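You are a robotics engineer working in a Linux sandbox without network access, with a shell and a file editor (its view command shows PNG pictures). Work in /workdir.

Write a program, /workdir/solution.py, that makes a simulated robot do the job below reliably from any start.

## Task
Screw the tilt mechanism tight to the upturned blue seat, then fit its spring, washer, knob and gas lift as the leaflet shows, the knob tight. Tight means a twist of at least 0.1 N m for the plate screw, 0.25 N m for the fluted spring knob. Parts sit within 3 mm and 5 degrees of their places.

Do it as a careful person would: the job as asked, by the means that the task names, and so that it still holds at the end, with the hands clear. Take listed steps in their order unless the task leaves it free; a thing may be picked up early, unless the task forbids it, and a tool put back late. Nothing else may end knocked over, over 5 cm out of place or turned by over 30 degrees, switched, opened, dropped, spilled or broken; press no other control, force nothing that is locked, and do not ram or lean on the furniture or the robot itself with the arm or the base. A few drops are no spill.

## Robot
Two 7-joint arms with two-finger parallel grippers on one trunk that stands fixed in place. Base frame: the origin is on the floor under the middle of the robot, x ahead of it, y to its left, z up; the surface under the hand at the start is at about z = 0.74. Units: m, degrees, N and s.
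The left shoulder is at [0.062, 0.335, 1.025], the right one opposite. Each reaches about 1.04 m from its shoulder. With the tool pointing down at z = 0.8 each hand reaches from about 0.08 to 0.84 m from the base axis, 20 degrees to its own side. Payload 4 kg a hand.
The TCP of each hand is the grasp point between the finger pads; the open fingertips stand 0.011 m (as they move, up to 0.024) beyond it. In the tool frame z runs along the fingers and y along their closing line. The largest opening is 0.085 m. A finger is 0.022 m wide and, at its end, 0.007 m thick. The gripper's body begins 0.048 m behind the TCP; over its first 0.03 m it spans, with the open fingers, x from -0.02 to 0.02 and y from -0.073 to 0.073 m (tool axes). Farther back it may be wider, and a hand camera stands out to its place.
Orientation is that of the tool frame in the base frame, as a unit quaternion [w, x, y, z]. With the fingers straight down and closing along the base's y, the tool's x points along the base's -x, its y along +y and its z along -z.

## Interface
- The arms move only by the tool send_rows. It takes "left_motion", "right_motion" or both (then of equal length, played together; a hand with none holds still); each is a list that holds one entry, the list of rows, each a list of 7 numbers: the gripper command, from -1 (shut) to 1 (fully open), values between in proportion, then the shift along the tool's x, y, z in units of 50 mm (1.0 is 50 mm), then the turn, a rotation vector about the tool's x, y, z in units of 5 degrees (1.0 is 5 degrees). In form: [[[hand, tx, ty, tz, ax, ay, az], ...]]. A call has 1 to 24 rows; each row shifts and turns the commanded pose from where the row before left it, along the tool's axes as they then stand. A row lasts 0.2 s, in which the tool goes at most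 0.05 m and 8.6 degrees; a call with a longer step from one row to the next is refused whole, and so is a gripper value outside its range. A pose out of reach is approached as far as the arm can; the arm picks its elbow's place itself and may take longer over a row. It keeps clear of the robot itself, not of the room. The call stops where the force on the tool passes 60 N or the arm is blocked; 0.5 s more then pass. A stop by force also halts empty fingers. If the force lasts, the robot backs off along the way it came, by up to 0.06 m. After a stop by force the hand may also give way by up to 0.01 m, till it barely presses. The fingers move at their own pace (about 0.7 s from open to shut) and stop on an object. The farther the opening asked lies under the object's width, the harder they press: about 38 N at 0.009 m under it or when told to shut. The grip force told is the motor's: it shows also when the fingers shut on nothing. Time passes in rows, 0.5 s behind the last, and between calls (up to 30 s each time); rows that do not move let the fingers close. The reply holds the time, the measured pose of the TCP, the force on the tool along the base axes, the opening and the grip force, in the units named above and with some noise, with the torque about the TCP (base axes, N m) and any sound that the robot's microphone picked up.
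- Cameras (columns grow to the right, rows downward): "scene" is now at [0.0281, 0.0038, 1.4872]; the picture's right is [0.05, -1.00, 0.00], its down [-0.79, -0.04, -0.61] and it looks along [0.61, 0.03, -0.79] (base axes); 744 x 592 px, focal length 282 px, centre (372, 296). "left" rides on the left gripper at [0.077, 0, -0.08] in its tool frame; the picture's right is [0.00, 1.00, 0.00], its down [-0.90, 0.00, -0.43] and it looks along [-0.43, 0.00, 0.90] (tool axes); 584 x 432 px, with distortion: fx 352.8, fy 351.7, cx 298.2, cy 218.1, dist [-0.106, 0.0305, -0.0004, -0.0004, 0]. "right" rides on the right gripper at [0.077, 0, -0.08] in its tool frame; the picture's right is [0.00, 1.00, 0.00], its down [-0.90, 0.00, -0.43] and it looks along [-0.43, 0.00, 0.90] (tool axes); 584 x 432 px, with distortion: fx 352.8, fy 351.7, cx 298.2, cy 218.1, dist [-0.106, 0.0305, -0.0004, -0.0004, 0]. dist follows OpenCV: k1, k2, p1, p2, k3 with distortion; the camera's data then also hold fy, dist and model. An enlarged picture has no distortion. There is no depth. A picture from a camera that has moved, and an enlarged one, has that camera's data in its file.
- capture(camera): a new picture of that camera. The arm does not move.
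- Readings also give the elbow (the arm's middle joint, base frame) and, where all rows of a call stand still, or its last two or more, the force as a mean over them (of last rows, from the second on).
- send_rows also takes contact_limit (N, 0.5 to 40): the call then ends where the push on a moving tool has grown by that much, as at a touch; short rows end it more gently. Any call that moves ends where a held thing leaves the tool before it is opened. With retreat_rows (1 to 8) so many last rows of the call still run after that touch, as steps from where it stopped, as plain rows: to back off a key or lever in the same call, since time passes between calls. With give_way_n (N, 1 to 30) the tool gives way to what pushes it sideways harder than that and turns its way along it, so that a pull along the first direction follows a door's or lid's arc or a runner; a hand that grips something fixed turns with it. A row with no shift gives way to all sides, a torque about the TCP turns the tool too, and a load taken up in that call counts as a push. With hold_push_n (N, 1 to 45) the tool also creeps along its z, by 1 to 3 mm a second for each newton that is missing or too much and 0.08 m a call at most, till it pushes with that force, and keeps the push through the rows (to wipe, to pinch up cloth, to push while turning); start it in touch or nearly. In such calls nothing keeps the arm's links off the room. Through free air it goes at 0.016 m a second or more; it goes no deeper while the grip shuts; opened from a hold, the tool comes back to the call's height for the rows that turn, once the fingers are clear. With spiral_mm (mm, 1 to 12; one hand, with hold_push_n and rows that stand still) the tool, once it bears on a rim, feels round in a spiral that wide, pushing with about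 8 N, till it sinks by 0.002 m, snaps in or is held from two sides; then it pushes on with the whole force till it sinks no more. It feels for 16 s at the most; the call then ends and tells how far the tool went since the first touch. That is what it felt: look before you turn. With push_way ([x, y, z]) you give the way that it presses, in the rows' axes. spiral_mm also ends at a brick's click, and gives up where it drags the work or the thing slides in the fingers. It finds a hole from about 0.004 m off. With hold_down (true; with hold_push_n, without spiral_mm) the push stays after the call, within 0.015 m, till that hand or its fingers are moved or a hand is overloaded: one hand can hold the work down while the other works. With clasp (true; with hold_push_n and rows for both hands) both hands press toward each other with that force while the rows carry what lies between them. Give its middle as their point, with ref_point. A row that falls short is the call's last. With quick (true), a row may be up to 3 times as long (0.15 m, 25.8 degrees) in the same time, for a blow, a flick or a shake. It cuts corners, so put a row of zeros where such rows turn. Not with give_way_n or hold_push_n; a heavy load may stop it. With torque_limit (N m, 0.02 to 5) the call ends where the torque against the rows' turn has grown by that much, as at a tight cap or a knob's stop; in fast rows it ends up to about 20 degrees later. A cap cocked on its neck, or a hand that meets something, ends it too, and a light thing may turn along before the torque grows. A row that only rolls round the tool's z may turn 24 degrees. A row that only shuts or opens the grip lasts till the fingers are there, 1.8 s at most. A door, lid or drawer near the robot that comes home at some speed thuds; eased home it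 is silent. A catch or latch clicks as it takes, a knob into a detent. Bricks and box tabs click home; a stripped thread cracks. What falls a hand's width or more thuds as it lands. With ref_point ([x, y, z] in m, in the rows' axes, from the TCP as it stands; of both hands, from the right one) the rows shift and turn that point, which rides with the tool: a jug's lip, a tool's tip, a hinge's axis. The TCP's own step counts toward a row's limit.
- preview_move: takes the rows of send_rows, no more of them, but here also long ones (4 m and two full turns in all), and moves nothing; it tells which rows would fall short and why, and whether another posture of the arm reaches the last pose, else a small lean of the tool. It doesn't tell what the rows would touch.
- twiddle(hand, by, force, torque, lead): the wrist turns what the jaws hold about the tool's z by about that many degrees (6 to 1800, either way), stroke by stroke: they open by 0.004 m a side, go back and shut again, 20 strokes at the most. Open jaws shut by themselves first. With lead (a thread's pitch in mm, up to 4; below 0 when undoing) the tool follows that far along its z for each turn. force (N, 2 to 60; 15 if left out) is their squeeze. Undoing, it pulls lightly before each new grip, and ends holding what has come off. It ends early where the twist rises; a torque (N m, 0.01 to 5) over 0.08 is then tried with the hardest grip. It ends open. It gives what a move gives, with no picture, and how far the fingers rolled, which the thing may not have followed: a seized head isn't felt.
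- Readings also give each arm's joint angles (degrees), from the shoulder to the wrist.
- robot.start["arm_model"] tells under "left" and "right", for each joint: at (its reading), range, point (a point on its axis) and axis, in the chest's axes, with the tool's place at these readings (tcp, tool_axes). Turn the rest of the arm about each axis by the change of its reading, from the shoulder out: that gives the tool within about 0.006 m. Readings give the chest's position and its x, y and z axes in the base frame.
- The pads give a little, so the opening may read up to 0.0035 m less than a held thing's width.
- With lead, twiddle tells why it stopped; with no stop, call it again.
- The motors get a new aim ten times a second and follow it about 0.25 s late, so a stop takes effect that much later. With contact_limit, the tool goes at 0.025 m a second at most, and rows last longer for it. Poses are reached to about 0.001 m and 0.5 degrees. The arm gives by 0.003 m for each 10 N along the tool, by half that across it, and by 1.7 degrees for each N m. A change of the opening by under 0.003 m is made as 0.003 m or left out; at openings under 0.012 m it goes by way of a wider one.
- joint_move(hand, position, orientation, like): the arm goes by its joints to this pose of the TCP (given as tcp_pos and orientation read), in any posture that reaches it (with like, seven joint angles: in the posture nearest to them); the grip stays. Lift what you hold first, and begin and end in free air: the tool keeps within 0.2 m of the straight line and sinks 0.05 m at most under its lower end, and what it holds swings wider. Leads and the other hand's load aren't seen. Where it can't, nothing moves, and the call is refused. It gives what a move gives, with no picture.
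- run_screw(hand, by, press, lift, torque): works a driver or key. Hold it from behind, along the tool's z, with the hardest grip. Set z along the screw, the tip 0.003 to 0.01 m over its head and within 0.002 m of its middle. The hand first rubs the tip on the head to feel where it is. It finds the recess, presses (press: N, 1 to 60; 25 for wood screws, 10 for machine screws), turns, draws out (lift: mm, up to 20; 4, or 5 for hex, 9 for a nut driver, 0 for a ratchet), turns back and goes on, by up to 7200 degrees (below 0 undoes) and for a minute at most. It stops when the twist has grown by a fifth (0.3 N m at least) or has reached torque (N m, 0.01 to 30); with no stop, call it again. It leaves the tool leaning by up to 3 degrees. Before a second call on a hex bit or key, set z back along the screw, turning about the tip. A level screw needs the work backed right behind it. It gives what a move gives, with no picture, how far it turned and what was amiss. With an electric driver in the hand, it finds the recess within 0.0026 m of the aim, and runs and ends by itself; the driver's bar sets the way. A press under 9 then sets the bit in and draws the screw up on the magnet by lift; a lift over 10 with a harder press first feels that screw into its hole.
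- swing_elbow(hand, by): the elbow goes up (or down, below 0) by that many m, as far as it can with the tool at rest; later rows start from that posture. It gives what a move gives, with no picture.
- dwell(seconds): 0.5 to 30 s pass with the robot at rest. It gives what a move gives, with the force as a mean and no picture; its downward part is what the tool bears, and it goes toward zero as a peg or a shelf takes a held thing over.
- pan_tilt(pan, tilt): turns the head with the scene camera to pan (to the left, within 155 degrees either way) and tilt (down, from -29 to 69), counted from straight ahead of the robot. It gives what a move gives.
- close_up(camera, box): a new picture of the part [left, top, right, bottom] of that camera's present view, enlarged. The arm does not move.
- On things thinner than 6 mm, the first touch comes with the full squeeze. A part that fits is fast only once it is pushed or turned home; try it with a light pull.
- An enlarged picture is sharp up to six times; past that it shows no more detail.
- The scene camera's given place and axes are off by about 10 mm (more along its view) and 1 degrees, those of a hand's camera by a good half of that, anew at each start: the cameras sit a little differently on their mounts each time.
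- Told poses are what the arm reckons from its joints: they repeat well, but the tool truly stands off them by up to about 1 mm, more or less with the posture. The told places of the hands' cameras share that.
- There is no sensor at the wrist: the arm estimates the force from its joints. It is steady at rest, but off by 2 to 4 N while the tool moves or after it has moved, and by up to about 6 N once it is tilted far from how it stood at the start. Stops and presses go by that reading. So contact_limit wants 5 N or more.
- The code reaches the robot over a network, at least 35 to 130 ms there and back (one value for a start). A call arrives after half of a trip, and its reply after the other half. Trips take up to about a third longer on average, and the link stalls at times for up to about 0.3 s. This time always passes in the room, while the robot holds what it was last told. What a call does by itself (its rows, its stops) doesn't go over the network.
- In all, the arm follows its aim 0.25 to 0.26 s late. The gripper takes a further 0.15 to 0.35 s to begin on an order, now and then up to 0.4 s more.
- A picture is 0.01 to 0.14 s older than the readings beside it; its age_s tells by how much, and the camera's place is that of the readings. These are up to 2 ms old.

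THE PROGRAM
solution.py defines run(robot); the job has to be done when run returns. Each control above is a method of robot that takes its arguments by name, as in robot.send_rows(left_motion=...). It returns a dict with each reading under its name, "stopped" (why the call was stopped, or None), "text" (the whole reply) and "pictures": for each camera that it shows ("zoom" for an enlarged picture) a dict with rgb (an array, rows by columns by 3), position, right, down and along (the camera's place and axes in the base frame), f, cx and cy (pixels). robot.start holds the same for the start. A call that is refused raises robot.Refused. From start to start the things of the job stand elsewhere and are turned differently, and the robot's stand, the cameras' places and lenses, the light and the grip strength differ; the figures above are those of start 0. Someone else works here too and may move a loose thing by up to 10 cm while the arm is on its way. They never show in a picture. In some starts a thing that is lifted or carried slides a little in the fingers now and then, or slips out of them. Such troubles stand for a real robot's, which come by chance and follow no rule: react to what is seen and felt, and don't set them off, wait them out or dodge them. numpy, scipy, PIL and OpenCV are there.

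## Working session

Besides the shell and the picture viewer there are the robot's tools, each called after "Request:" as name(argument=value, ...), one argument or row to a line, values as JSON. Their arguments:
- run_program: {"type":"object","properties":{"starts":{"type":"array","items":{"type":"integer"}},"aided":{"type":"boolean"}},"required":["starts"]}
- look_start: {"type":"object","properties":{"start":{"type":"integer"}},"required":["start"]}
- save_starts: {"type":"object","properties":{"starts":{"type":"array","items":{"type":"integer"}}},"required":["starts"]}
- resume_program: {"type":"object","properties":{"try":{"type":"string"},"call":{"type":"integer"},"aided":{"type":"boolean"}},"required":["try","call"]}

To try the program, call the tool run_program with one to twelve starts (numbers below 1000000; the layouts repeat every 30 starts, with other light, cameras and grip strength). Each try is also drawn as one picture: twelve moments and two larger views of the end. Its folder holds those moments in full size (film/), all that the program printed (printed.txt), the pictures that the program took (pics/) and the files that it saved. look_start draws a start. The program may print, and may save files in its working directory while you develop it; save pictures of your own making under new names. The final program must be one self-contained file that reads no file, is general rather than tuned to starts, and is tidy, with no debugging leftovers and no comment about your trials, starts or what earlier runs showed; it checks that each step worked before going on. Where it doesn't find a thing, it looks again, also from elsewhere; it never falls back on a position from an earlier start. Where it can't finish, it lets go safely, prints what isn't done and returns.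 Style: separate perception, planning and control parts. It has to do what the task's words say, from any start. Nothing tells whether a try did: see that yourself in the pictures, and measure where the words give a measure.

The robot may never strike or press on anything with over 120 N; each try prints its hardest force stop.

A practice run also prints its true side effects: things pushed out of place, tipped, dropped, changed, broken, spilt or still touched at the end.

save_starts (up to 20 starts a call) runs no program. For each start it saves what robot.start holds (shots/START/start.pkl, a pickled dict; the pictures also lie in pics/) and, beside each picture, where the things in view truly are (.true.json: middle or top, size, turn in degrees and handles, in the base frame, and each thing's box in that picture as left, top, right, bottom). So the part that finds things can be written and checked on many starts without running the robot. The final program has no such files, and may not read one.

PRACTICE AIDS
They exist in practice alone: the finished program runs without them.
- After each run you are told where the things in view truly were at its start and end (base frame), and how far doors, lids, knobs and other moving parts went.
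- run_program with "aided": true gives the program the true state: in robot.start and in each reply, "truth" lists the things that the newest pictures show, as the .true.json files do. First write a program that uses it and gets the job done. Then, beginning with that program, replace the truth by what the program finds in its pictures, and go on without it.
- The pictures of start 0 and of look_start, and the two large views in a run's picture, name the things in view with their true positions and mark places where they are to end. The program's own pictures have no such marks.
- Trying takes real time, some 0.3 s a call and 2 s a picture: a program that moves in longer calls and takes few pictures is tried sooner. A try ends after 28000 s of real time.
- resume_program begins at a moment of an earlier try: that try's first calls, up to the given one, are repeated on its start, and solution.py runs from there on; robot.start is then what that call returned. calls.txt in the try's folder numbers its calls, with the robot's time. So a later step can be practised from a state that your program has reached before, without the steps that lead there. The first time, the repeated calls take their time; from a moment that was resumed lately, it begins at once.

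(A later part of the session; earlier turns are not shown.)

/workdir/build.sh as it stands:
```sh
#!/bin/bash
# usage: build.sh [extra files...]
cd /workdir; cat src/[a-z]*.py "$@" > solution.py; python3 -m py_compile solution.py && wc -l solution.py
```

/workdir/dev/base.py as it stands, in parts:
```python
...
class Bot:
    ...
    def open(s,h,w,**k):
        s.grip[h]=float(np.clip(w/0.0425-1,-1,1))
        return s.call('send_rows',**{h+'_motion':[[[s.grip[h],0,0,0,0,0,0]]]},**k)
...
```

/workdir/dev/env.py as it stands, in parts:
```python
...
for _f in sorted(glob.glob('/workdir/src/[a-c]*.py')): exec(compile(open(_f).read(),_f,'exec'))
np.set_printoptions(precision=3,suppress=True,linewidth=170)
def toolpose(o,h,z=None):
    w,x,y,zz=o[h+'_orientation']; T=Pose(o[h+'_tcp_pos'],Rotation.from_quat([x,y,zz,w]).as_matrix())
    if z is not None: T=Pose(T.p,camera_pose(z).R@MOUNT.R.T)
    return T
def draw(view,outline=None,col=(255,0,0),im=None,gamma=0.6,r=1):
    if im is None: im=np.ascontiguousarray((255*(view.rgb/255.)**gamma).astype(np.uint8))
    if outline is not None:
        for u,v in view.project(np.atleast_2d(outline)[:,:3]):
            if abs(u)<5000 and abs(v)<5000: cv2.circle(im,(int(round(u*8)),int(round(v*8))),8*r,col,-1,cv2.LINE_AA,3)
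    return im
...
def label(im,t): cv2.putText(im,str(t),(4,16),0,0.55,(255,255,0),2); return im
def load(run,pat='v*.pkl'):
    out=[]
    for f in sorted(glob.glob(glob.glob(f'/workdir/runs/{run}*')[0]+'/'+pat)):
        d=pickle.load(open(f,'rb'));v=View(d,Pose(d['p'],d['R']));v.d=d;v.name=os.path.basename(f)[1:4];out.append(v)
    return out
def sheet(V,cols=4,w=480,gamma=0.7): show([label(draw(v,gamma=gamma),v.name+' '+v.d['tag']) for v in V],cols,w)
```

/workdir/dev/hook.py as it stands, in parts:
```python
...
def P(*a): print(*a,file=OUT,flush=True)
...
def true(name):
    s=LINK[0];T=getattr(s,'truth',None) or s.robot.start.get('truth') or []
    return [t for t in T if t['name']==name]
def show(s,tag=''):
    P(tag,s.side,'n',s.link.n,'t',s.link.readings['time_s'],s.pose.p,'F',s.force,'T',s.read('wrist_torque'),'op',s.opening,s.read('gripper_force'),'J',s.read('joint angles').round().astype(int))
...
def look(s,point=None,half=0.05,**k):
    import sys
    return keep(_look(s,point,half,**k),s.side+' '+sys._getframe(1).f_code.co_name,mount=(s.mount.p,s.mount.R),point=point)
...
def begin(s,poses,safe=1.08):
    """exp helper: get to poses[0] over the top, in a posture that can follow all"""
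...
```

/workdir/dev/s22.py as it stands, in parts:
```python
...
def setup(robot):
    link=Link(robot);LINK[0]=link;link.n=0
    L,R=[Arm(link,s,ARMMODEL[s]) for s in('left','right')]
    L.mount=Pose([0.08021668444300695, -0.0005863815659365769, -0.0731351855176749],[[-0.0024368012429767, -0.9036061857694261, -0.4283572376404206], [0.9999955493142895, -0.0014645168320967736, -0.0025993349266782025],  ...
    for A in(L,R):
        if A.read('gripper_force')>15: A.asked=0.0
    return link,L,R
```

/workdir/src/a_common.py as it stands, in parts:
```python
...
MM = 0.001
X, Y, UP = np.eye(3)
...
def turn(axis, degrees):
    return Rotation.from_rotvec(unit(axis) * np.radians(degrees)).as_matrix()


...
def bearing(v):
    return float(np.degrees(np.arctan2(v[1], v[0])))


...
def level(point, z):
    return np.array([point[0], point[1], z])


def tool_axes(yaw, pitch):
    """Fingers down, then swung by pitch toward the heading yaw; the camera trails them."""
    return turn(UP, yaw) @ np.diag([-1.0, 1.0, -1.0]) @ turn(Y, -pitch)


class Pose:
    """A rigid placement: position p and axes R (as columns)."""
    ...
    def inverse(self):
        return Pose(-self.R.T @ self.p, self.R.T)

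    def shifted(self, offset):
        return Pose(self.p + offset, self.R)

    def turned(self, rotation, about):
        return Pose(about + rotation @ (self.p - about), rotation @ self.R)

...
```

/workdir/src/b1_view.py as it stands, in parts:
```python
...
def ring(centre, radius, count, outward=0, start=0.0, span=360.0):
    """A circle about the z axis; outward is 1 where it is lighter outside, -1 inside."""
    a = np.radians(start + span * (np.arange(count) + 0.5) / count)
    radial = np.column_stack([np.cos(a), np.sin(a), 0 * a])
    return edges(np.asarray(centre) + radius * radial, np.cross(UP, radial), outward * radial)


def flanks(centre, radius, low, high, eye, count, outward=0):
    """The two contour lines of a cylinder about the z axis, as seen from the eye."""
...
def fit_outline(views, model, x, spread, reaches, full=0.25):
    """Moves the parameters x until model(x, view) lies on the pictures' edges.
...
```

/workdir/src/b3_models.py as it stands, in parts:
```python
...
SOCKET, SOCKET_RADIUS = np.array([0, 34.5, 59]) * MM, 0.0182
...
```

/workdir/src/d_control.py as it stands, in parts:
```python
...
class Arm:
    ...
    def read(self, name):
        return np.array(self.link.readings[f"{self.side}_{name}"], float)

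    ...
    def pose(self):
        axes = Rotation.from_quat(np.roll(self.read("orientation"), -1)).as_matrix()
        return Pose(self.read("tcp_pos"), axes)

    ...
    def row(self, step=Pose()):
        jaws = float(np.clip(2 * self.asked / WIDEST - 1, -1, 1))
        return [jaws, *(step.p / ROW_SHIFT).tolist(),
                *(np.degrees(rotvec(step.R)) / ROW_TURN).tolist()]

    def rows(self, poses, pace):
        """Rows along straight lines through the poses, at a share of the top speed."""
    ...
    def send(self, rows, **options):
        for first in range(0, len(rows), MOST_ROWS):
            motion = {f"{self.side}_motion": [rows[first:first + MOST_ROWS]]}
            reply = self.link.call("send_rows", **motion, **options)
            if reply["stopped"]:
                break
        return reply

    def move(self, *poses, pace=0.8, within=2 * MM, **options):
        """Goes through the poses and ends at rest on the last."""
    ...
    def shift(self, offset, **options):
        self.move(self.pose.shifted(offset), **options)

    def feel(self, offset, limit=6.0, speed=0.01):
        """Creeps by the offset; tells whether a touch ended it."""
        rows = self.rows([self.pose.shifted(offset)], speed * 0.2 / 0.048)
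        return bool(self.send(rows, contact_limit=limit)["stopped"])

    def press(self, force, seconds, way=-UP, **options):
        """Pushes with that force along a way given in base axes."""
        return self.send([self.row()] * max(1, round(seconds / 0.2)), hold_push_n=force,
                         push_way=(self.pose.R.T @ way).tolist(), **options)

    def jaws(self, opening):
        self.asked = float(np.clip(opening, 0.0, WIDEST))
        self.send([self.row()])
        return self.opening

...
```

View /workdir/pics/s.png

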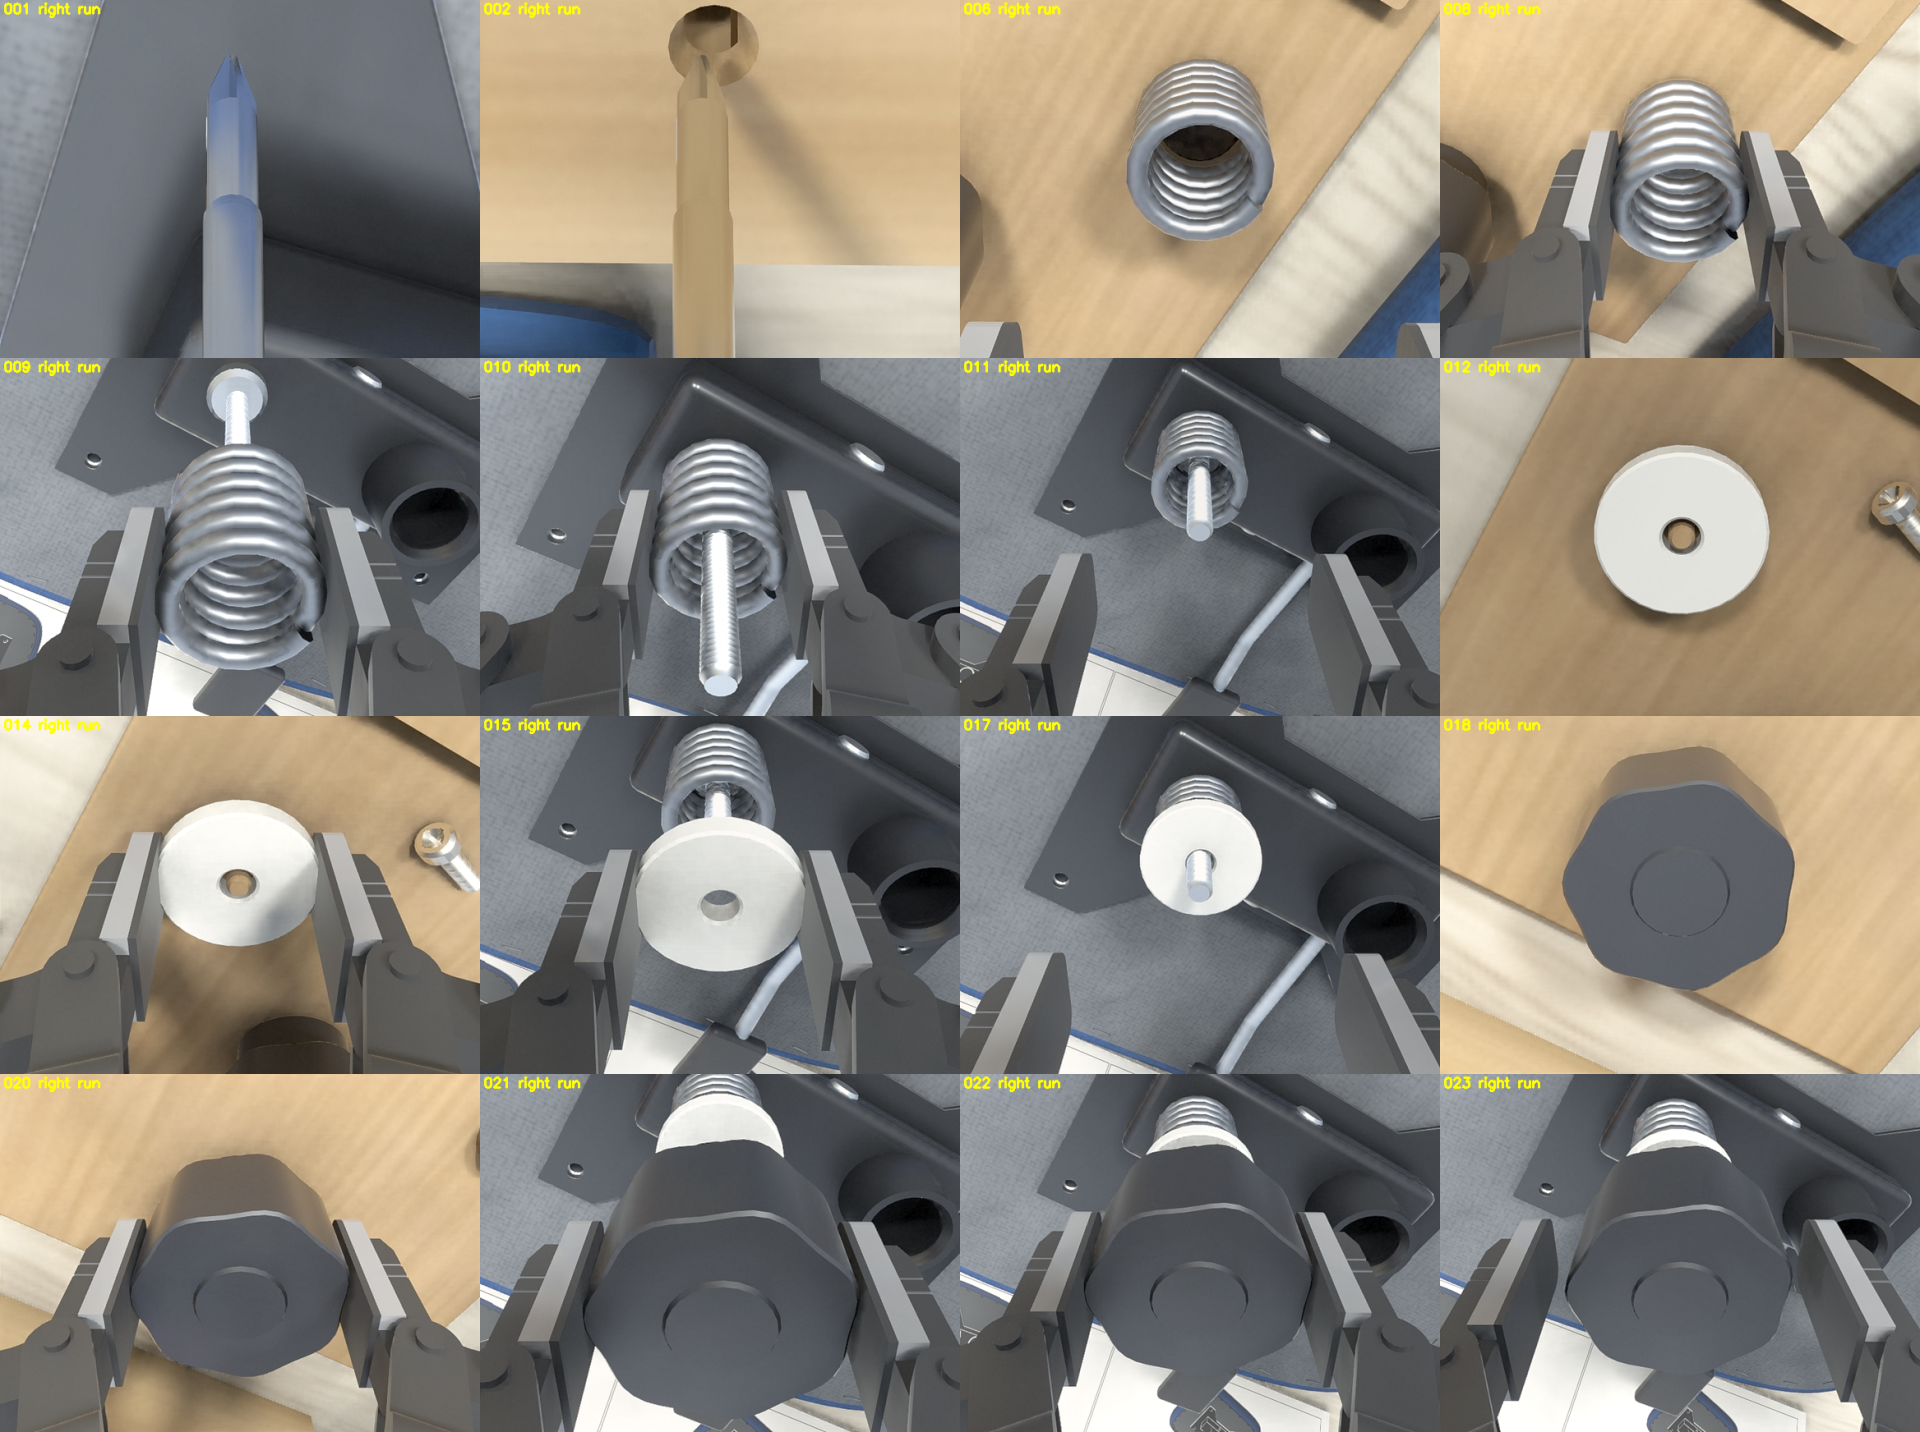

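```bash
cd /workdir; cat > dev/e7.py <<'EOF'
def run(robot):
    link,L,R=setup(robot)
    c=np.array([0.6475,-0.02,0.915])
    R.move(Pose(c,tool_axes(90,0)));R.jaws(0.04);R.show('grip')
    for i in range(14):
        R.send(R.rows([R.pose.turned(turn(UP,-8),c)],0.3)+[R.row()]*3);P(i,round(R.pose.yaw,1),R.read('wrist_torque'),R.force,R.opening)
        if abs(R.read('wrist_torque')[2])>1.1: break
        if i%3==2: R.look(c,0.04);P([(t['yaw'],t['foot_top_z']) for t in true('fluted spring knob')+true('blue task seat')])
    R.look(c,0.04);P([(t['yaw'],t['foot_top_z']) for t in true('fluted spring knob')+true('blue task seat')])
    R.jaws(0.075);R.show('open');R.shift(0.06*UP);R.move(Pose([0.45,-0.4,1.05],tool_axes(0,0)))
    foot=np.array([0.753,0.314,0.749]);sock=np.array([0.6475,0.0335,0.795])+SOCKET
    A=tool_axes(-10,45);G=Pose(level(foot,0.88)-0.009*A[:,2],A);T=G.inverse()@Pose(foot)
    D=lambda p,yaw:Pose(p,turn(UP,yaw))@T.inverse()
    L.begin([G.shifted([-0.12,0.02,0.04]),G,G.shifted(0.12*UP),D(sock+0.02*UP,-25),D(sock-0.03*UP,-25)],1.05)
    L.look(level(foot,0.85),0.12);L.move(G.shifted([-0.06,0.01,0]));L.look();L.move(G,pace=0.4,within=0.4*MM);L.jaws(0);L.show('grip');L.look()
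    L.shift(0.05*UP,pace=0.3);L.show('up');L.look();L.look(L.pose(T.p),0.03);P(true('short gas lift'))
    L.shift(0.08*UP);L.move(D(sock+0.02*UP,-25),pace=0.5);L.look(sock,0.04);L.move(D(sock+0.003*UP,-25),pace=0.3,within=0.3*MM);L.look(sock,0.04);P(true('short gas lift'))
    P(L.feel(-0.04*UP,6,0.01));L.show('in');L.look(sock,0.04);P(true('short gas lift'))
    for f in(8,15,25,35):
        L.press(f,1.5);L.show(f);L.look(sock,0.04);P(true('short gas lift'))
    L.jaws(0.085);L.shift([-0.06,0.04,0.03]);L.look();P(true('short gas lift'),true('small tilt mechanism'))
EOF
./build.sh dev/hook.py dev/s22.py dev/e7.py
```

```text
720 solution.py
```

Request:
resume_program(
  try="017_start22",
  call=221,
  aided=true,
)

```text
start 22: the program ran to its end; ended at 506 s after 47 calls; force stops 0; side effects: none; picture: runs/018_start22/film.png
truly, at the start (base frame, m): blue task seat middle [0.648, 0.034, 0.767], turned -90.0 degrees; small tilt mechanism middle [0.608, 0.367, 0.798], turned -90.0 degrees; tilt spring middle [0.568, -0.231, 0.77], turned -90.0 degrees; spring washer middle [0.568, -0.351, 0.762], turned -90.0 degrees; short gas lift middle [0.753, 0.314, 0.871], turned -90.0 degrees; plate screw middle [0.503, -0.225, 0.761], turned -90.0 degrees; plate screw middle [0.542, -0.3, 0.753], turned 132.0 degrees; plate screw middle [0.647, -0.405, 0.744], turned 25.0 degrees; plate screw middle [0.503, -0.357, 0.761], turned -90.0 degrees; fluted spring knob middle [0.633, -0.291, 0.771], turned -90.0 degrees; electric cross screwdriver middle [0.756, -0.248, 0.899], turned -90.0 degrees; knob board middle [0.578, -0.291, 0.753], turned -90.0 degrees; cross screwdriver middle [0.757, -0.334, 0.841], turned -90.0 degrees; way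 bar (green end pushed in: it drives in; red: o middle [0.752, -0.248, 0.848], slid to 0.005 (shut -0.005, open 0.005); electric cross screwdriver shaft middle [0.757, -0.248, 0.795], turned to -0.1 degrees (shut 0.0, open 360.0); tool block middle [0.757, -0.291, 0.775], turned -90.0 degrees
truly, at the end (base frame, m): blue task seat middle [0.647, 0.034, 0.767], turned -90.0 degrees; small tilt mechanism middle [0.688, 0.033, 0.844], turned -90.0 degrees; tilt spring middle [0.648, -0.019, 0.844], turned -90.0 degrees; spring washer middle [0.647, -0.02, 0.868], turned -89.0 degrees; short gas lift middle [0.651, 0.044, 0.964], turned -132.0 degrees; plate screw middle [0.575, -0.054, 0.79], turned -172.0 degrees; plate screw middle [0.542, -0.3, 0.753], turned 132.0 degrees; plate screw middle [0.647, -0.405, 0.744], turned 25.0 degrees; plate screw middle [0.503, -0.357, 0.761], turned -90.0 degrees; fluted spring knob middle [0.647, -0.02, 0.894], turned -113.0 degrees; knob board middle [0.578, -0.291, 0.753], turned -90.0 degrees; cross screwdriver middle [0.757, -0.334, 0.841], turned -90.0 degrees; electric cross screwdriver middle [0.759, -0.246, 0.899], turned -90.0 degrees; mechanism board middle [0.638, 0.369, 0.764], turned -90.0 degrees; way bar (green end pushed in: it drives in; red: o middle [0.753, -0.247, 0.849], slid to 0.005 (shut -0.005, open 0.005); seat leaflet middle [0.953, 0.035, 0.873], turned -90.0 degrees
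truly, parts that move: way bar (green end pushed in: it drives in; red: o slides from -5 (shut) to 5 (open) mm: 5 at the start, 5 to 5 on the way, 5 at the end; electric cross screwdriver shaft turns from 0 (shut) to 360 (open) degrees: -0.1 at the start, -1939.6 to -0.1 on the way, -1939.6 at the end
```

```bash
cd /workdir; cat > dev/o.sh <<'EOF'
#!/bin/bash
cat /workdir/runs/$1*/out.txt | sed -E "s/stopped in row [0-9]* \((right|left) hand\): the force on the tool changed by as much as was asked[^\"]*/TOUCH/g; s/'size': \[[^]]*\], //g; s/'name': //g; s/'foot_top_z'/ft/g" | cut -c1-${2:-260}
EOF
chmod +x dev/o.sh; dev/o.sh 018; python3 - <<'EOF'
exec(open('/workdir/dev/env.py').read())
V=load('018_start22');sheet(V[-13:-1:],4,480)
EOF
```

```text
grip right n 2 t 450.7 [ 0.6475 -0.0199  0.9153] F [-0.3 -0.1  1.8] T [0.11 0.8  0.01] op 0.054 38.9 J [  13   68  -67   37 -121  -96   43]
0 -97.9 [0.05 0.71 0.23] [1.5 0.4 1.4] 0.054
1 -105.2 [-0.19 -0.69  0.09] [-1.4  1.5  0.8] 0.054
2 -113.6 [ 0.04 -0.3   0.8 ] [-1.1  0.6  2.1] 0.0537
[(-106.0, [0.872, 0.917]), (-90.0, [0.74, 0.795])]
3 -121.3 [-0.07  0.37  0.09] [1.1 3.8 0.4] 0.0519
4 -128.4 [ 0.09 -0.31  1.44] [0.8 4.  1.5] 0.0525
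[(-112.0, [0.872, 0.917]), (-90.0, [0.74, 0.795])]
open right n 10 t 462.2 [ 0.6479 -0.0203  0.9151] F [-0.5  0.6 -0.8] T [-0.02 -0.1   0.08] op 0.0756 0.0 J [  13   66  -63   38 -125  -94    4]
grip left n 22 t 479.9 [0.7467 0.3147 0.8871] F [ 3.3  3.3 -0.3] T [-0.31  0.37 -0.38] op 0.0492 38.9 J [ 16  42  29 101  74 -26 105]
up left n 24 t 481.5 [0.746  0.315  0.9363] F [ 4.9  3.3 -7.8] T [-0.36  0.53 -0.43] op 0.0492 38.8 J [ 17  37  31  99  89 -25  90]
[{'short gas lift', 'centre': [0.752, 0.314, 0.921], 'yaw': -90.0, 'tilt': 1, ft: [0.798, 1.044]}]
[{'short gas lift', 'centre': [0.647, 0.069, 0.979], 'yaw': -115.0, 'tilt': 0, ft: [0.856, 1.101]}]
   call 34 send_rows {'contact_limit': 6} TOUCH"TOUCH"]
True
in left n 34 t 491.2 [0.6423 0.0715 0.9894] F [ 4.5  2.1 -4.1] T [-0.26  0.62 -0.26] op 0.0492 39.5 J [ 35  26  24 104 105 -24  82]
[{'short gas lift', 'centre': [0.647, 0.068, 0.974], 'yaw': -115.0, 'tilt': 0, ft: [0.851, 1.096]}]
8 left n 36 t 493.4 [0.6418 0.0715 0.9894] F [6.2 1.7 1.4] T [-0.35  0.56 -0.31] op 0.0492 38.3 J [ 35  26  24 104 104 -23  84]
[{'short gas lift', 'centre': [0.647, 0.068, 0.974], 'yaw': -115.0, 'tilt': 1, ft: [0.851, 1.096]}]
15 left n 38 t 495.7 [0.6426 0.0716 0.9893] F [4.  1.3 9.1] T [-0.2   0.71 -0.21] op 0.0492 38.8 J [ 35  26  23 105 103 -23  85]
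[{'short gas lift', 'centre': [0.648, 0.068, 0.974], 'yaw': -115.0, 'tilt': 0, ft: [0.851, 1.096]}]
25 left n 40 t 498.0 [0.6425 0.071  0.989 ] F [ 2.6  2.  17.8] T [-0.32  0.63 -0.45] op 0.0492 38.2 J [ 34  26  22 105 100 -22  88]
[{'short gas lift', 'centre': [0.648, 0.068, 0.973], 'yaw': -115.0, 'tilt': 0, ft: [0.851, 1.096]}]
35 left n 42 t 500.3 [0.6437 0.069  0.9885] F [ 2.1  0.6 28.9] T [-0.4  0.4 -0.4] op 0.0492 38.8 J [ 33  26  20 106  95 -22  93]
[{'short gas lift', 'centre': [0.649, 0.065, 0.973], 'yaw': -116.0, 'tilt': 2, ft: [0.85, 1.097]}]
[{'short gas lift', 'centre': [0.651, 0.044, 0.964], 'yaw': -132.0, 'tilt': 11, ft: [0.837, 1.09]}] [{'small tilt mechanism', 'centre': [0.688, 0.033, 0.844], 'yaw': -90.0, 'tilt': 0, ft: [0.795, 0.893]}]
```

View /workdir/pics/s.png

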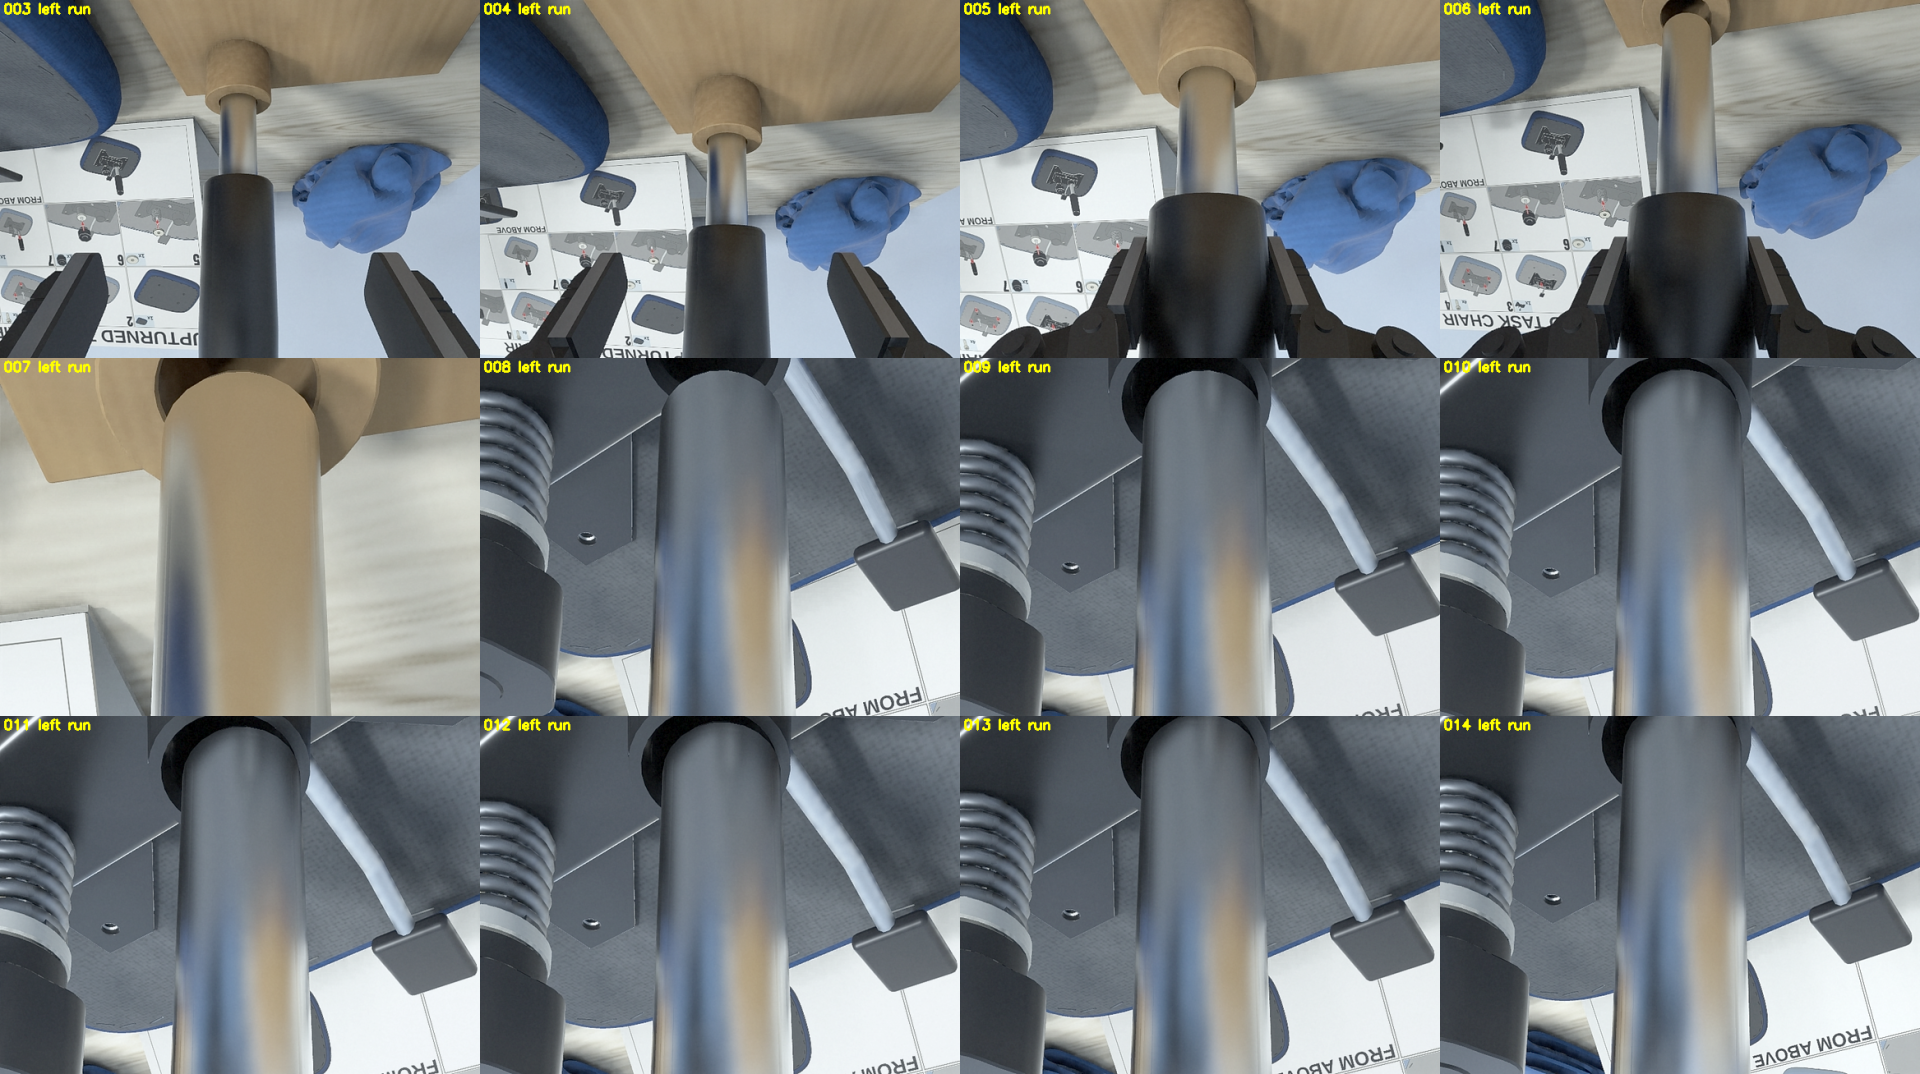

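```bash
cd /workdir; cat > dev/g4.py <<'EOF'
exec(open('/workdir/dev/env.py').read())
V=load('018_start22');ims=[]
for i in (8,9):
    v=V[i];T=toolpose(v.d['readings'],'left')
    A=tool_axes(-10,45);foot=np.array([0.753,0.314,0.749]);G=Pose(level(foot,0.88)-0.009*A[:,2],A);f=T(G.inverse()(foot));print('pred',f)
    sock=np.array([0.6475,0.0335,0.795])+SOCKET
    m=lambda x,v:np.vstack([flanks(level(x,0),x[3],x[2]+0.005,x[2]+0.06,v.eye,20),ring(x[:3],x[4],16,0,bearing(v.eye-x[:3])-70,140)])
    x,q=fit_outline([v],m,np.r_[f,.014,.013],[.002,.002,1e-5,.0001,.001],np.array([3,2,1,.6])*MM,0.15);print('rod',x,q)
    im=draw(v,m(x,v))
    m=lambda x,v:np.vstack([ring(x[:3],x[3],20,0,bearing(v.eye-x[:3])+40,80),ring(x[:3],x[3],20,0,bearing(v.eye-x[:3])-120,80),ring(x[:3],x[4],20,1,bearing(v.eye-x[:3])+30,80),ring(x[:3],x[4],20,1,bearing(v.eye-x[:3])-110,80)])
    x,q=fit_outline([v],m,np.r_[sock,.019,.017],[.002,.002,1e-5,.001,.001],np.array([2,1,.6])*MM,0.15);print('sock',x,q,sock)
    ims.append(draw(v,m(x,v),(0,255,0),im))
# socket from the in-hand pictures and the survey
V=load('013_start22');v=V[8];c=np.array([0.5683,0.3664,0.7486])
W=[v]
m=lambda x,v:np.vstack([ring(x[:3],x[3],48),ring(x[:3],x[4],48),flanks(x[:3],x[3],.749+.035,x[2],v.eye,10),ring(x[:3]-x[6]*UP,x[5],24,1,bearing(v.eye-x[:3])+100,160)])
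x,q=fit_outline(W,m,np.r_[c+[0,.035,.059],.019,.0168,.0145,.003],[.002]*3+[.001]*4,np.array([2,1,.6,.4,.3])*MM,0.15);print((x-np.r_[c,0,0,0,0])*1e3,q)
ims.append(draw(v,m(x,v)))
show(ims,3,640)
np.set_printoptions(precision=4)
EOF
sed -i 's/precision=3/precision=4/' dev/env.py; python3 dev/g4.py; sed -n 250,258p runs/018_start22/calls.txt | cut -c1-100
```

```text
pred [0.6472 0.0689 0.8571]
rod [0.6494 0.0675 0.8571 0.0141 0.0139] 0.8392857142857143
sock [0.647  0.0675 0.854  0.0176 0.0175] 0.7794117647058824 [0.6475 0.068  0.854 ]
pred [0.6478 0.0684 0.852 ]
rod [0.6497 0.0669 0.852  0.0141 0.0138] 0.9464285714285714
sock [0.6471 0.0674 0.854  0.0176 0.0175] 0.725 [0.6475 0.068  0.854 ]
[ 0.0247 35.2131 59.0173 19.0732 16.584  14.688   3.5596] 0.32857142857142857
250 486.2 s close_up
251 487.4 s send_rows
252 488.4 s send_rows
253 489.3 s send_rows
254 489.4 s close_up
255 491.2 s send_rows
256 491.2 s close_up
257 493.4 s send_rows
258 493.5 s close_up
```

View /workdir/pics/s.png

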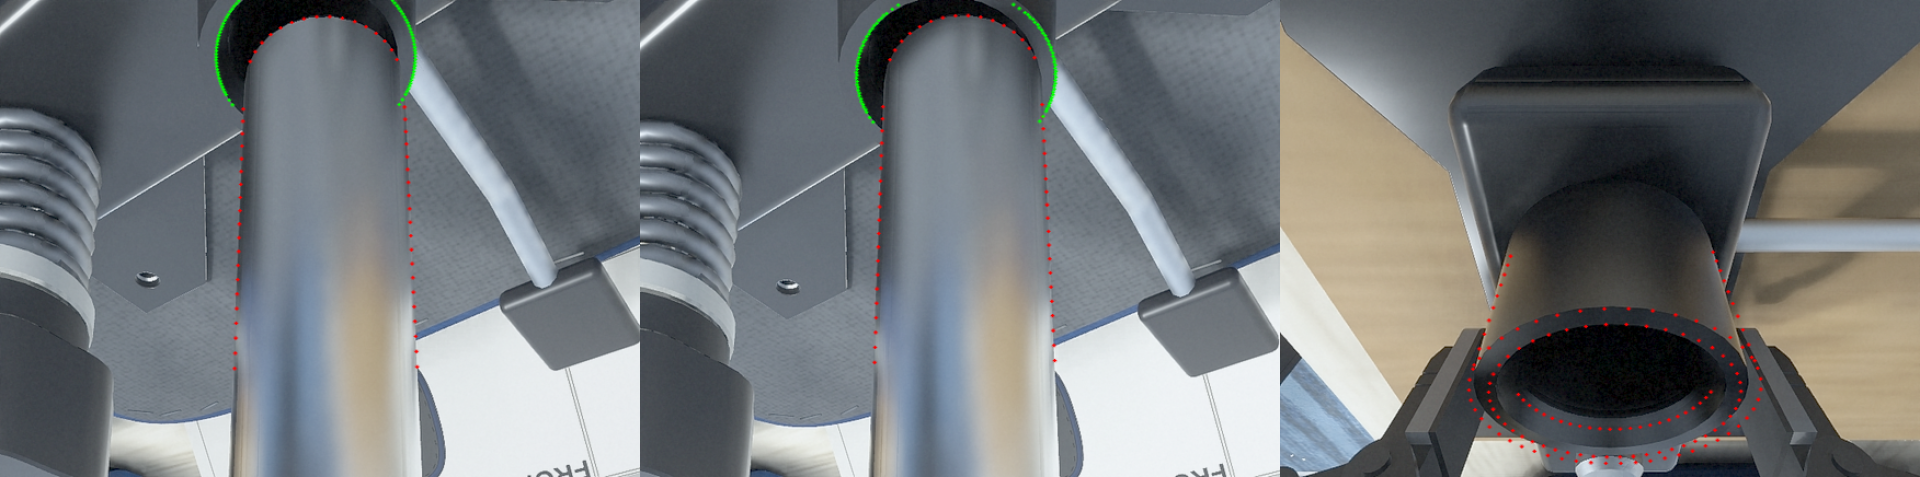

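```bash
cd /workdir; cat > dev/e8.py <<'EOF'
def run(robot):
    link,L,R=setup(robot);sock=np.array([0.6475,0.0335,0.795])+SOCKET
    L.move(L.pose.shifted([-0.0024,0.0002,0]),within=0.3*MM);L.look(sock,0.04);P(true('short gas lift'))
    P(L.feel(-0.04*UP,6,0.01));L.show('in');L.look(sock,0.04);P(true('short gas lift'))
    for f in(8,15,25,35):
        L.press(f,1.5);L.show(f);L.look(sock,0.04);P(true('short gas lift'))
    L.send(L.rows([L.pose.shifted(0.012*UP)],0.05));L.show('pull');L.look(sock,0.04);P(true('short gas lift'))
    L.press(25,2);L.show('again')
    L.jaws(0.085);L.shift([-0.06,0.04,0.03]);L.look();P(true('short gas lift'),true('small tilt mechanism'))
EOF
./build.sh dev/hook.py dev/s22.py dev/e8.py
```

```text
708 solution.py
```

Request:
resume_program(
  try="018_start22",
  call=253,
  aided=true,
)

```text
start 22: the program ran to its end; ended at 513 s after 21 calls; force stops 0; side effects: none; picture: runs/019_start22/film.png
truly, at the start (base frame, m): blue task seat middle [0.648, 0.034, 0.767], turned -90.0 degrees; small tilt mechanism middle [0.608, 0.367, 0.798], turned -90.0 degrees; tilt spring middle [0.568, -0.231, 0.77], turned -90.0 degrees; spring washer middle [0.568, -0.351, 0.762], turned -90.0 degrees; short gas lift middle [0.753, 0.314, 0.871], turned -90.0 degrees; plate screw middle [0.503, -0.225, 0.761], turned -90.0 degrees; plate screw middle [0.542, -0.3, 0.753], turned 132.0 degrees; plate screw middle [0.647, -0.405, 0.744], turned 25.0 degrees; plate screw middle [0.503, -0.357, 0.761], turned -90.0 degrees; fluted spring knob middle [0.633, -0.291, 0.771], turned -90.0 degrees; electric cross screwdriver middle [0.756, -0.248, 0.899], turned -90.0 degrees; knob board middle [0.578, -0.291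, 0.753], turned -90.0 degrees; cross screwdriver middle [0.757, -0.334, 0.841], turned -90.0 degrees; way bar (green end pushed in: it drives in; red: o middle [0.752, -0.248, 0.848], slid to 0.005 (shut -0.005, open 0.005); electric cross screwdriver shaft middle [0.757, -0.248, 0.795], turned to -0.1 degrees (shut 0.0, open 360.0); tool block middle [0.757, -0.291, 0.775], turned -90.0 degrees
truly, at the end (base frame, m): blue task seat middle [0.647, 0.034, 0.767], turned -90.0 degrees; small tilt mechanism middle [0.688, 0.033, 0.844], turned -90.0 degrees; tilt spring middle [0.648, -0.02, 0.844], turned -90.0 degrees; spring washer middle [0.647, -0.02, 0.868], turned -90.0 degrees; short gas lift middle [0.769, -0.037, 0.82], turned -131.0 degrees; plate screw middle [0.575, -0.055, 0.79], turned -172.0 degrees; plate screw middle [0.542, -0.3, 0.753], turned 132.0 degrees; plate screw middle [0.647, -0.405, 0.744], turned 25.0 degrees; plate screw middle [0.503, -0.357, 0.761], turned -90.0 degrees; fluted spring knob middle [0.647, -0.02, 0.894], turned -113.0 degrees; knob board middle [0.578, -0.291, 0.753], turned -90.0 degrees; cross screwdriver middle [0.757, -0.334, 0.841], turned -90.0 degrees; electric cross screwdriver middle [0.759, -0.246, 0.899], turned -90.0 degrees; mechanism board middle [0.638, 0.369, 0.764], turned -90.0 degrees; way bar (green end pushed in: it drives in; red: o middle [0.753, -0.247, 0.849], slid to 0.005 (shut -0.005, open 0.005); seat leaflet middle [0.953, 0.035, 0.873], turned -90.0 degrees
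truly, parts that move: way bar (green end pushed in: it drives in; red: o slides from -5 (shut) to 5 (open) mm: 5 at the start, 5 to 5 on the way, 5 at the end; electric cross screwdriver shaft turns from 0 (shut) to 360 (open) degrees: -0.1 at the start, -0.1 to -0.1 on the way, -0.1 at the end
```

```bash
cd /workdir; dev/o.sh 019
```

```text
[{'short gas lift', 'centre': [0.644, 0.069, 0.979], 'yaw': -115.0, 'tilt': 0, ft: [0.856, 1.102]}]
   call 5 send_rows {'contact_limit': 6} TOUCH"TOUCH"]
True
in left n 5 t 494.2 [0.6385 0.0728 0.9894] F [ 3.8  2.6 -3.7] T [-0.27  0.51 -0.24] op 0.0492 39.0 J [ 35  26  24 105 104 -23  83]
[{'short gas lift', 'centre': [0.644, 0.07, 0.974], 'yaw': -115.0, 'tilt': 0, ft: [0.851, 1.096]}]
8 left n 7 t 496.5 [0.6389 0.0727 0.9893] F [3.8 2.2 0.9] T [-0.43  0.35 -0.27] op 0.0492 39.3 J [ 35  26  24 105 104 -23  84]
[{'short gas lift', 'centre': [0.644, 0.069, 0.974], 'yaw': -115.0, 'tilt': 0, ft: [0.851, 1.096]}]
15 left n 9 t 498.8 [0.639  0.0727 0.9892] F [3.1 2.6 8.8] T [-0.42  0.52 -0.27] op 0.0492 38.3 J [ 34  26  23 105 102 -23  85]
[{'short gas lift', 'centre': [0.644, 0.069, 0.974], 'yaw': -115.0, 'tilt': 0, ft: [0.851, 1.096]}]
25 left n 11 t 501.0 [0.6402 0.0714 0.9891] F [ 1.4  0.5 17.8] T [-0.38  0.42 -0.38] op 0.0492 38.9 J [ 34  26  22 106  99 -22  89]
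[{'short gas lift', 'centre': [0.646, 0.068, 0.973], 'yaw': -115.0, 'tilt': 1, ft: [0.85, 1.097]}]
35 left n 13 t 503.3 [0.6417 0.069  0.9884] F [ 3.  -0.2 28.3] T [-0.36  0.32 -0.32] op 0.0492 38.2 J [ 33  26  20 106  95 -21  93]
[{'short gas lift', 'centre': [0.647, 0.065, 0.973], 'yaw': -116.0, 'tilt': 3, ft: [0.849, 1.097]}]
pull left n 15 t 505.2 [0.6406 0.0708 0.9886] F [ 4.3 -0.5 13.1] T [-0.31  0.41 -0.12] op 0.0492 38.8 J [ 33  26  22 106  99 -22  89]
[{'short gas lift', 'centre': [0.646, 0.067, 0.973], 'yaw': -115.0, 'tilt': 1, ft: [0.85, 1.097]}]
again left n 17 t 507.9 [0.6403 0.0711 0.9886] F [ 4.  -0.4 18.5] T [-0.31  0.46 -0.11] op 0.0492 38.4 J [ 33  26  21 106  98 -22  90]
[{'short gas lift', 'centre': [0.769, -0.037, 0.82], 'yaw': -131.0, 'tilt': 91, ft: [0.789, 0.851]}] [{'small tilt mechanism', 'centre': [0.688, 0.033, 0.844], 'yaw': -90.0, 'tilt': 0, ft: [0.795, 0.893]}]
```

```bash
cd /workdir; cat > dev/e8.py <<'EOF'
def run(robot):
    link,L,R=setup(robot);sock=np.array([0.6475,0.0335,0.795])+SOCKET
    L.move(L.pose.shifted([-0.0012,-0.0002,-0.003]),within=0.3*MM);L.look(sock,0.04);P(true('short gas lift'))
    L.press(12,0.4,spiral_mm=4);L.show('sp');L.look(sock,0.04);P(true('short gas lift'))
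    for f in(15,25,35):
        L.press(f,1.5);L.show(f);L.look(sock,0.04);P(true('short gas lift'))
    L.send(L.rows([L.pose.shifted(0.025*UP)],0.05));L.show('pull');L.look(sock,0.04);P(true('short gas lift'))
    L.press(25,2);L.show('again')
    L.jaws(0.085);L.shift([-0.06,0.04,0.03]);L.look();P(true('short gas lift'),true('small tilt mechanism'))
EOF
./build.sh dev/hook.py dev/s22.py dev/e8.py
```

```text
708 solution.py
```

Request:
resume_program(
  try="018_start22",
  call=253,
  aided=true,
)

```text
start 22: the program ran to its end; ended at 527 s after 19 calls; force stops 0; side effects: none; picture: runs/020_start22/film.png
truly, at the start (base frame, m): blue task seat middle [0.648, 0.034, 0.767], turned -90.0 degrees; small tilt mechanism middle [0.608, 0.367, 0.798], turned -90.0 degrees; tilt spring middle [0.568, -0.231, 0.77], turned -90.0 degrees; spring washer middle [0.568, -0.351, 0.762], turned -90.0 degrees; short gas lift middle [0.753, 0.314, 0.871], turned -90.0 degrees; plate screw middle [0.503, -0.225, 0.761], turned -90.0 degrees; plate screw middle [0.542, -0.3, 0.753], turned 132.0 degrees; plate screw middle [0.647, -0.405, 0.744], turned 25.0 degrees; plate screw middle [0.503, -0.357, 0.761], turned -90.0 degrees; fluted spring knob middle [0.633, -0.291, 0.771], turned -90.0 degrees; electric cross screwdriver middle [0.756, -0.248, 0.899], turned -90.0 degrees; knob board middle [0.578, -0.291, 0.753], turned -90.0 degrees; cross screwdriver middle [0.757, -0.334, 0.841], turned -90.0 degrees; way bar (green end pushed in: it drives in; red: o middle [0.752, -0.248, 0.848], slid to 0.005 (shut -0.005, open 0.005); electric cross screwdriver shaft middle [0.757, -0.248, 0.795], turned to -0.1 degrees (shut 0.0, open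 360.0); tool block middle [0.757, -0.291, 0.775], turned -90.0 degrees
truly, at the end (base frame, m): blue task seat middle [0.647, 0.034, 0.767], turned -90.0 degrees; small tilt mechanism middle [0.688, 0.033, 0.844], turned -90.0 degrees; tilt spring middle [0.648, -0.019, 0.844], turned -90.0 degrees; spring washer middle [0.647, -0.019, 0.868], turned -89.0 degrees; short gas lift middle [0.756, -0.073, 0.82], turned -175.0 degrees; plate screw middle [0.575, -0.054, 0.79], turned -172.0 degrees; plate screw middle [0.542, -0.3, 0.753], turned 132.0 degrees; plate screw middle [0.647, -0.405, 0.744], turned 25.0 degrees; plate screw middle [0.503, -0.357, 0.761], turned -90.0 degrees; fluted spring knob middle [0.647, -0.02, 0.894], turned -112.0 degrees; knob board middle [0.578, -0.291, 0.753], turned -90.0 degrees; cross screwdriver middle [0.759, -0.343, 0.841], turned -90.0 degrees; electric cross screwdriver middle [0.76, -0.259, 0.899], turned -92.0 degrees; mechanism board middle [0.638, 0.369, 0.764], turned -90.0 degrees; way bar (green end pushed in: it drives in; red: o middle [0.754, -0.259, 0.849], slid to 0.005 (shut -0.005, open 0.005); seat leaflet middle [0.953, 0.035, 0.873], turned -90.0 degrees
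truly, parts that move: way bar (green end pushed in: it drives in; red: o slides from -5 (shut) to 5 (open) mm: 5 at the start, 5 to 5 on the way, 5 at the end; electric cross screwdriver shaft turns from 0 (shut) to 360 (open) degrees: -0.1 at the start, -0.1 to -0.1 on the way, -0.1 at the end
```

```bash
cd /workdir; dev/o.sh 020 500
```

```text
[{'short gas lift', 'centre': [0.645, 0.069, 0.975], 'yaw': -115.0, 'tilt': 0, ft: [0.853, 1.098]}]
   call 5 send_rows {'hold_push_n': 12, 'spiral_mm': 4} None ['the left tool went since the first touch: [0.0004, 0.001, -0.0002]']
sp left n 5 t 509.6 [0.6412 0.0734 0.9891] F [ 3.4 -1.7  1.4] T [-0.45  0.75 -0.2 ] op 0.0492 38.6 J [ 34  26  23 104 105 -24  82]
[{'short gas lift', 'centre': [0.646, 0.07, 0.973], 'yaw': -116.0, 'tilt': 0, ft: [0.851, 1.096]}]
15 left n 7 t 511.8 [0.6421 0.0735 0.9889] F [ 2.1 -1.3  6.8] T [-0.51  0.63 -0.3 ] op 0.0492 38.8 J [ 34  26  22 105 103 -23  84]
[{'short gas lift', 'centre': [0.647, 0.07, 0.974], 'yaw': -115.0, 'tilt': 1, ft: [0.851, 1.096]}]
25 left n 9 t 514.1 [0.6428 0.0728 0.989 ] F [ 1.4 -0.2 18.4] T [-0.58  0.63 -0.36] op 0.0492 39.1 J [ 33  26  21 105 100 -22  88]
[{'short gas lift', 'centre': [0.648, 0.069, 0.974], 'yaw': -115.0, 'tilt': 1, ft: [0.85, 1.097]}]
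35 left n 11 t 516.4 [0.6437 0.0719 0.9888] F [ 1.7 -0.8 28.1] T [-0.6   0.65 -0.36] op 0.0492 38.6 J [ 32  26  20 106  96 -21  91]
[{'short gas lift', 'centre': [0.649, 0.068, 0.974], 'yaw': -115.0, 'tilt': 2, ft: [0.85, 1.097]}]
pull left n 13 t 519.2 [0.6431 0.0738 0.9891] F [ 5.2  0.9 -3.2] T [-0.43  0.85 -0.59] op 0.0492 38.4 J [ 34  26  23 104 105 -23  82]
[{'short gas lift', 'centre': [0.648, 0.07, 0.974], 'yaw': -115.0, 'tilt': 1, ft: [0.851, 1.097]}]
again left n 15 t 521.9 [0.6449 0.0716 0.9887] F [ 3.3  1.5 18.3] T [-0.5   0.72 -0.42] op 0.0492 38.7 J [ 32  26  20 105 100 -21  88]
   call 16 send_rows {} None ['heard: thud']
[{'short gas lift', 'centre': [0.756, -0.073, 0.82], 'yaw': -175.0, 'tilt': 91, ft: [0.782, 0.857]}] [{'small tilt mechanism', 'centre': [0.688, 0.033, 0.844], 'yaw': -90.0, 'tilt': 0, ft: [0.795, 0.893]}]
```

```bash
cd /workdir; python3 - <<'EOF'
exec(open('/workdir/dev/env.py').read())
ims=[]
for r,i in(('018',9),('019',1),('020',1)):
    v=load(r)[i];ims.append(label(np.ascontiguousarray(draw(v,gamma=0.5)[:200,160:440]),r))
V=load('013');ims+=[draw(V[8],gamma=0.45)[230:430,150:450]]
V=load('011_start4');ims+=[draw(V[25],gamma=0.45)[130:350,130:430],draw(V[19],gamma=0.45)[100:370,130:480]]
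show(ims,3,640)
EOF
```

```text
(no output)
```

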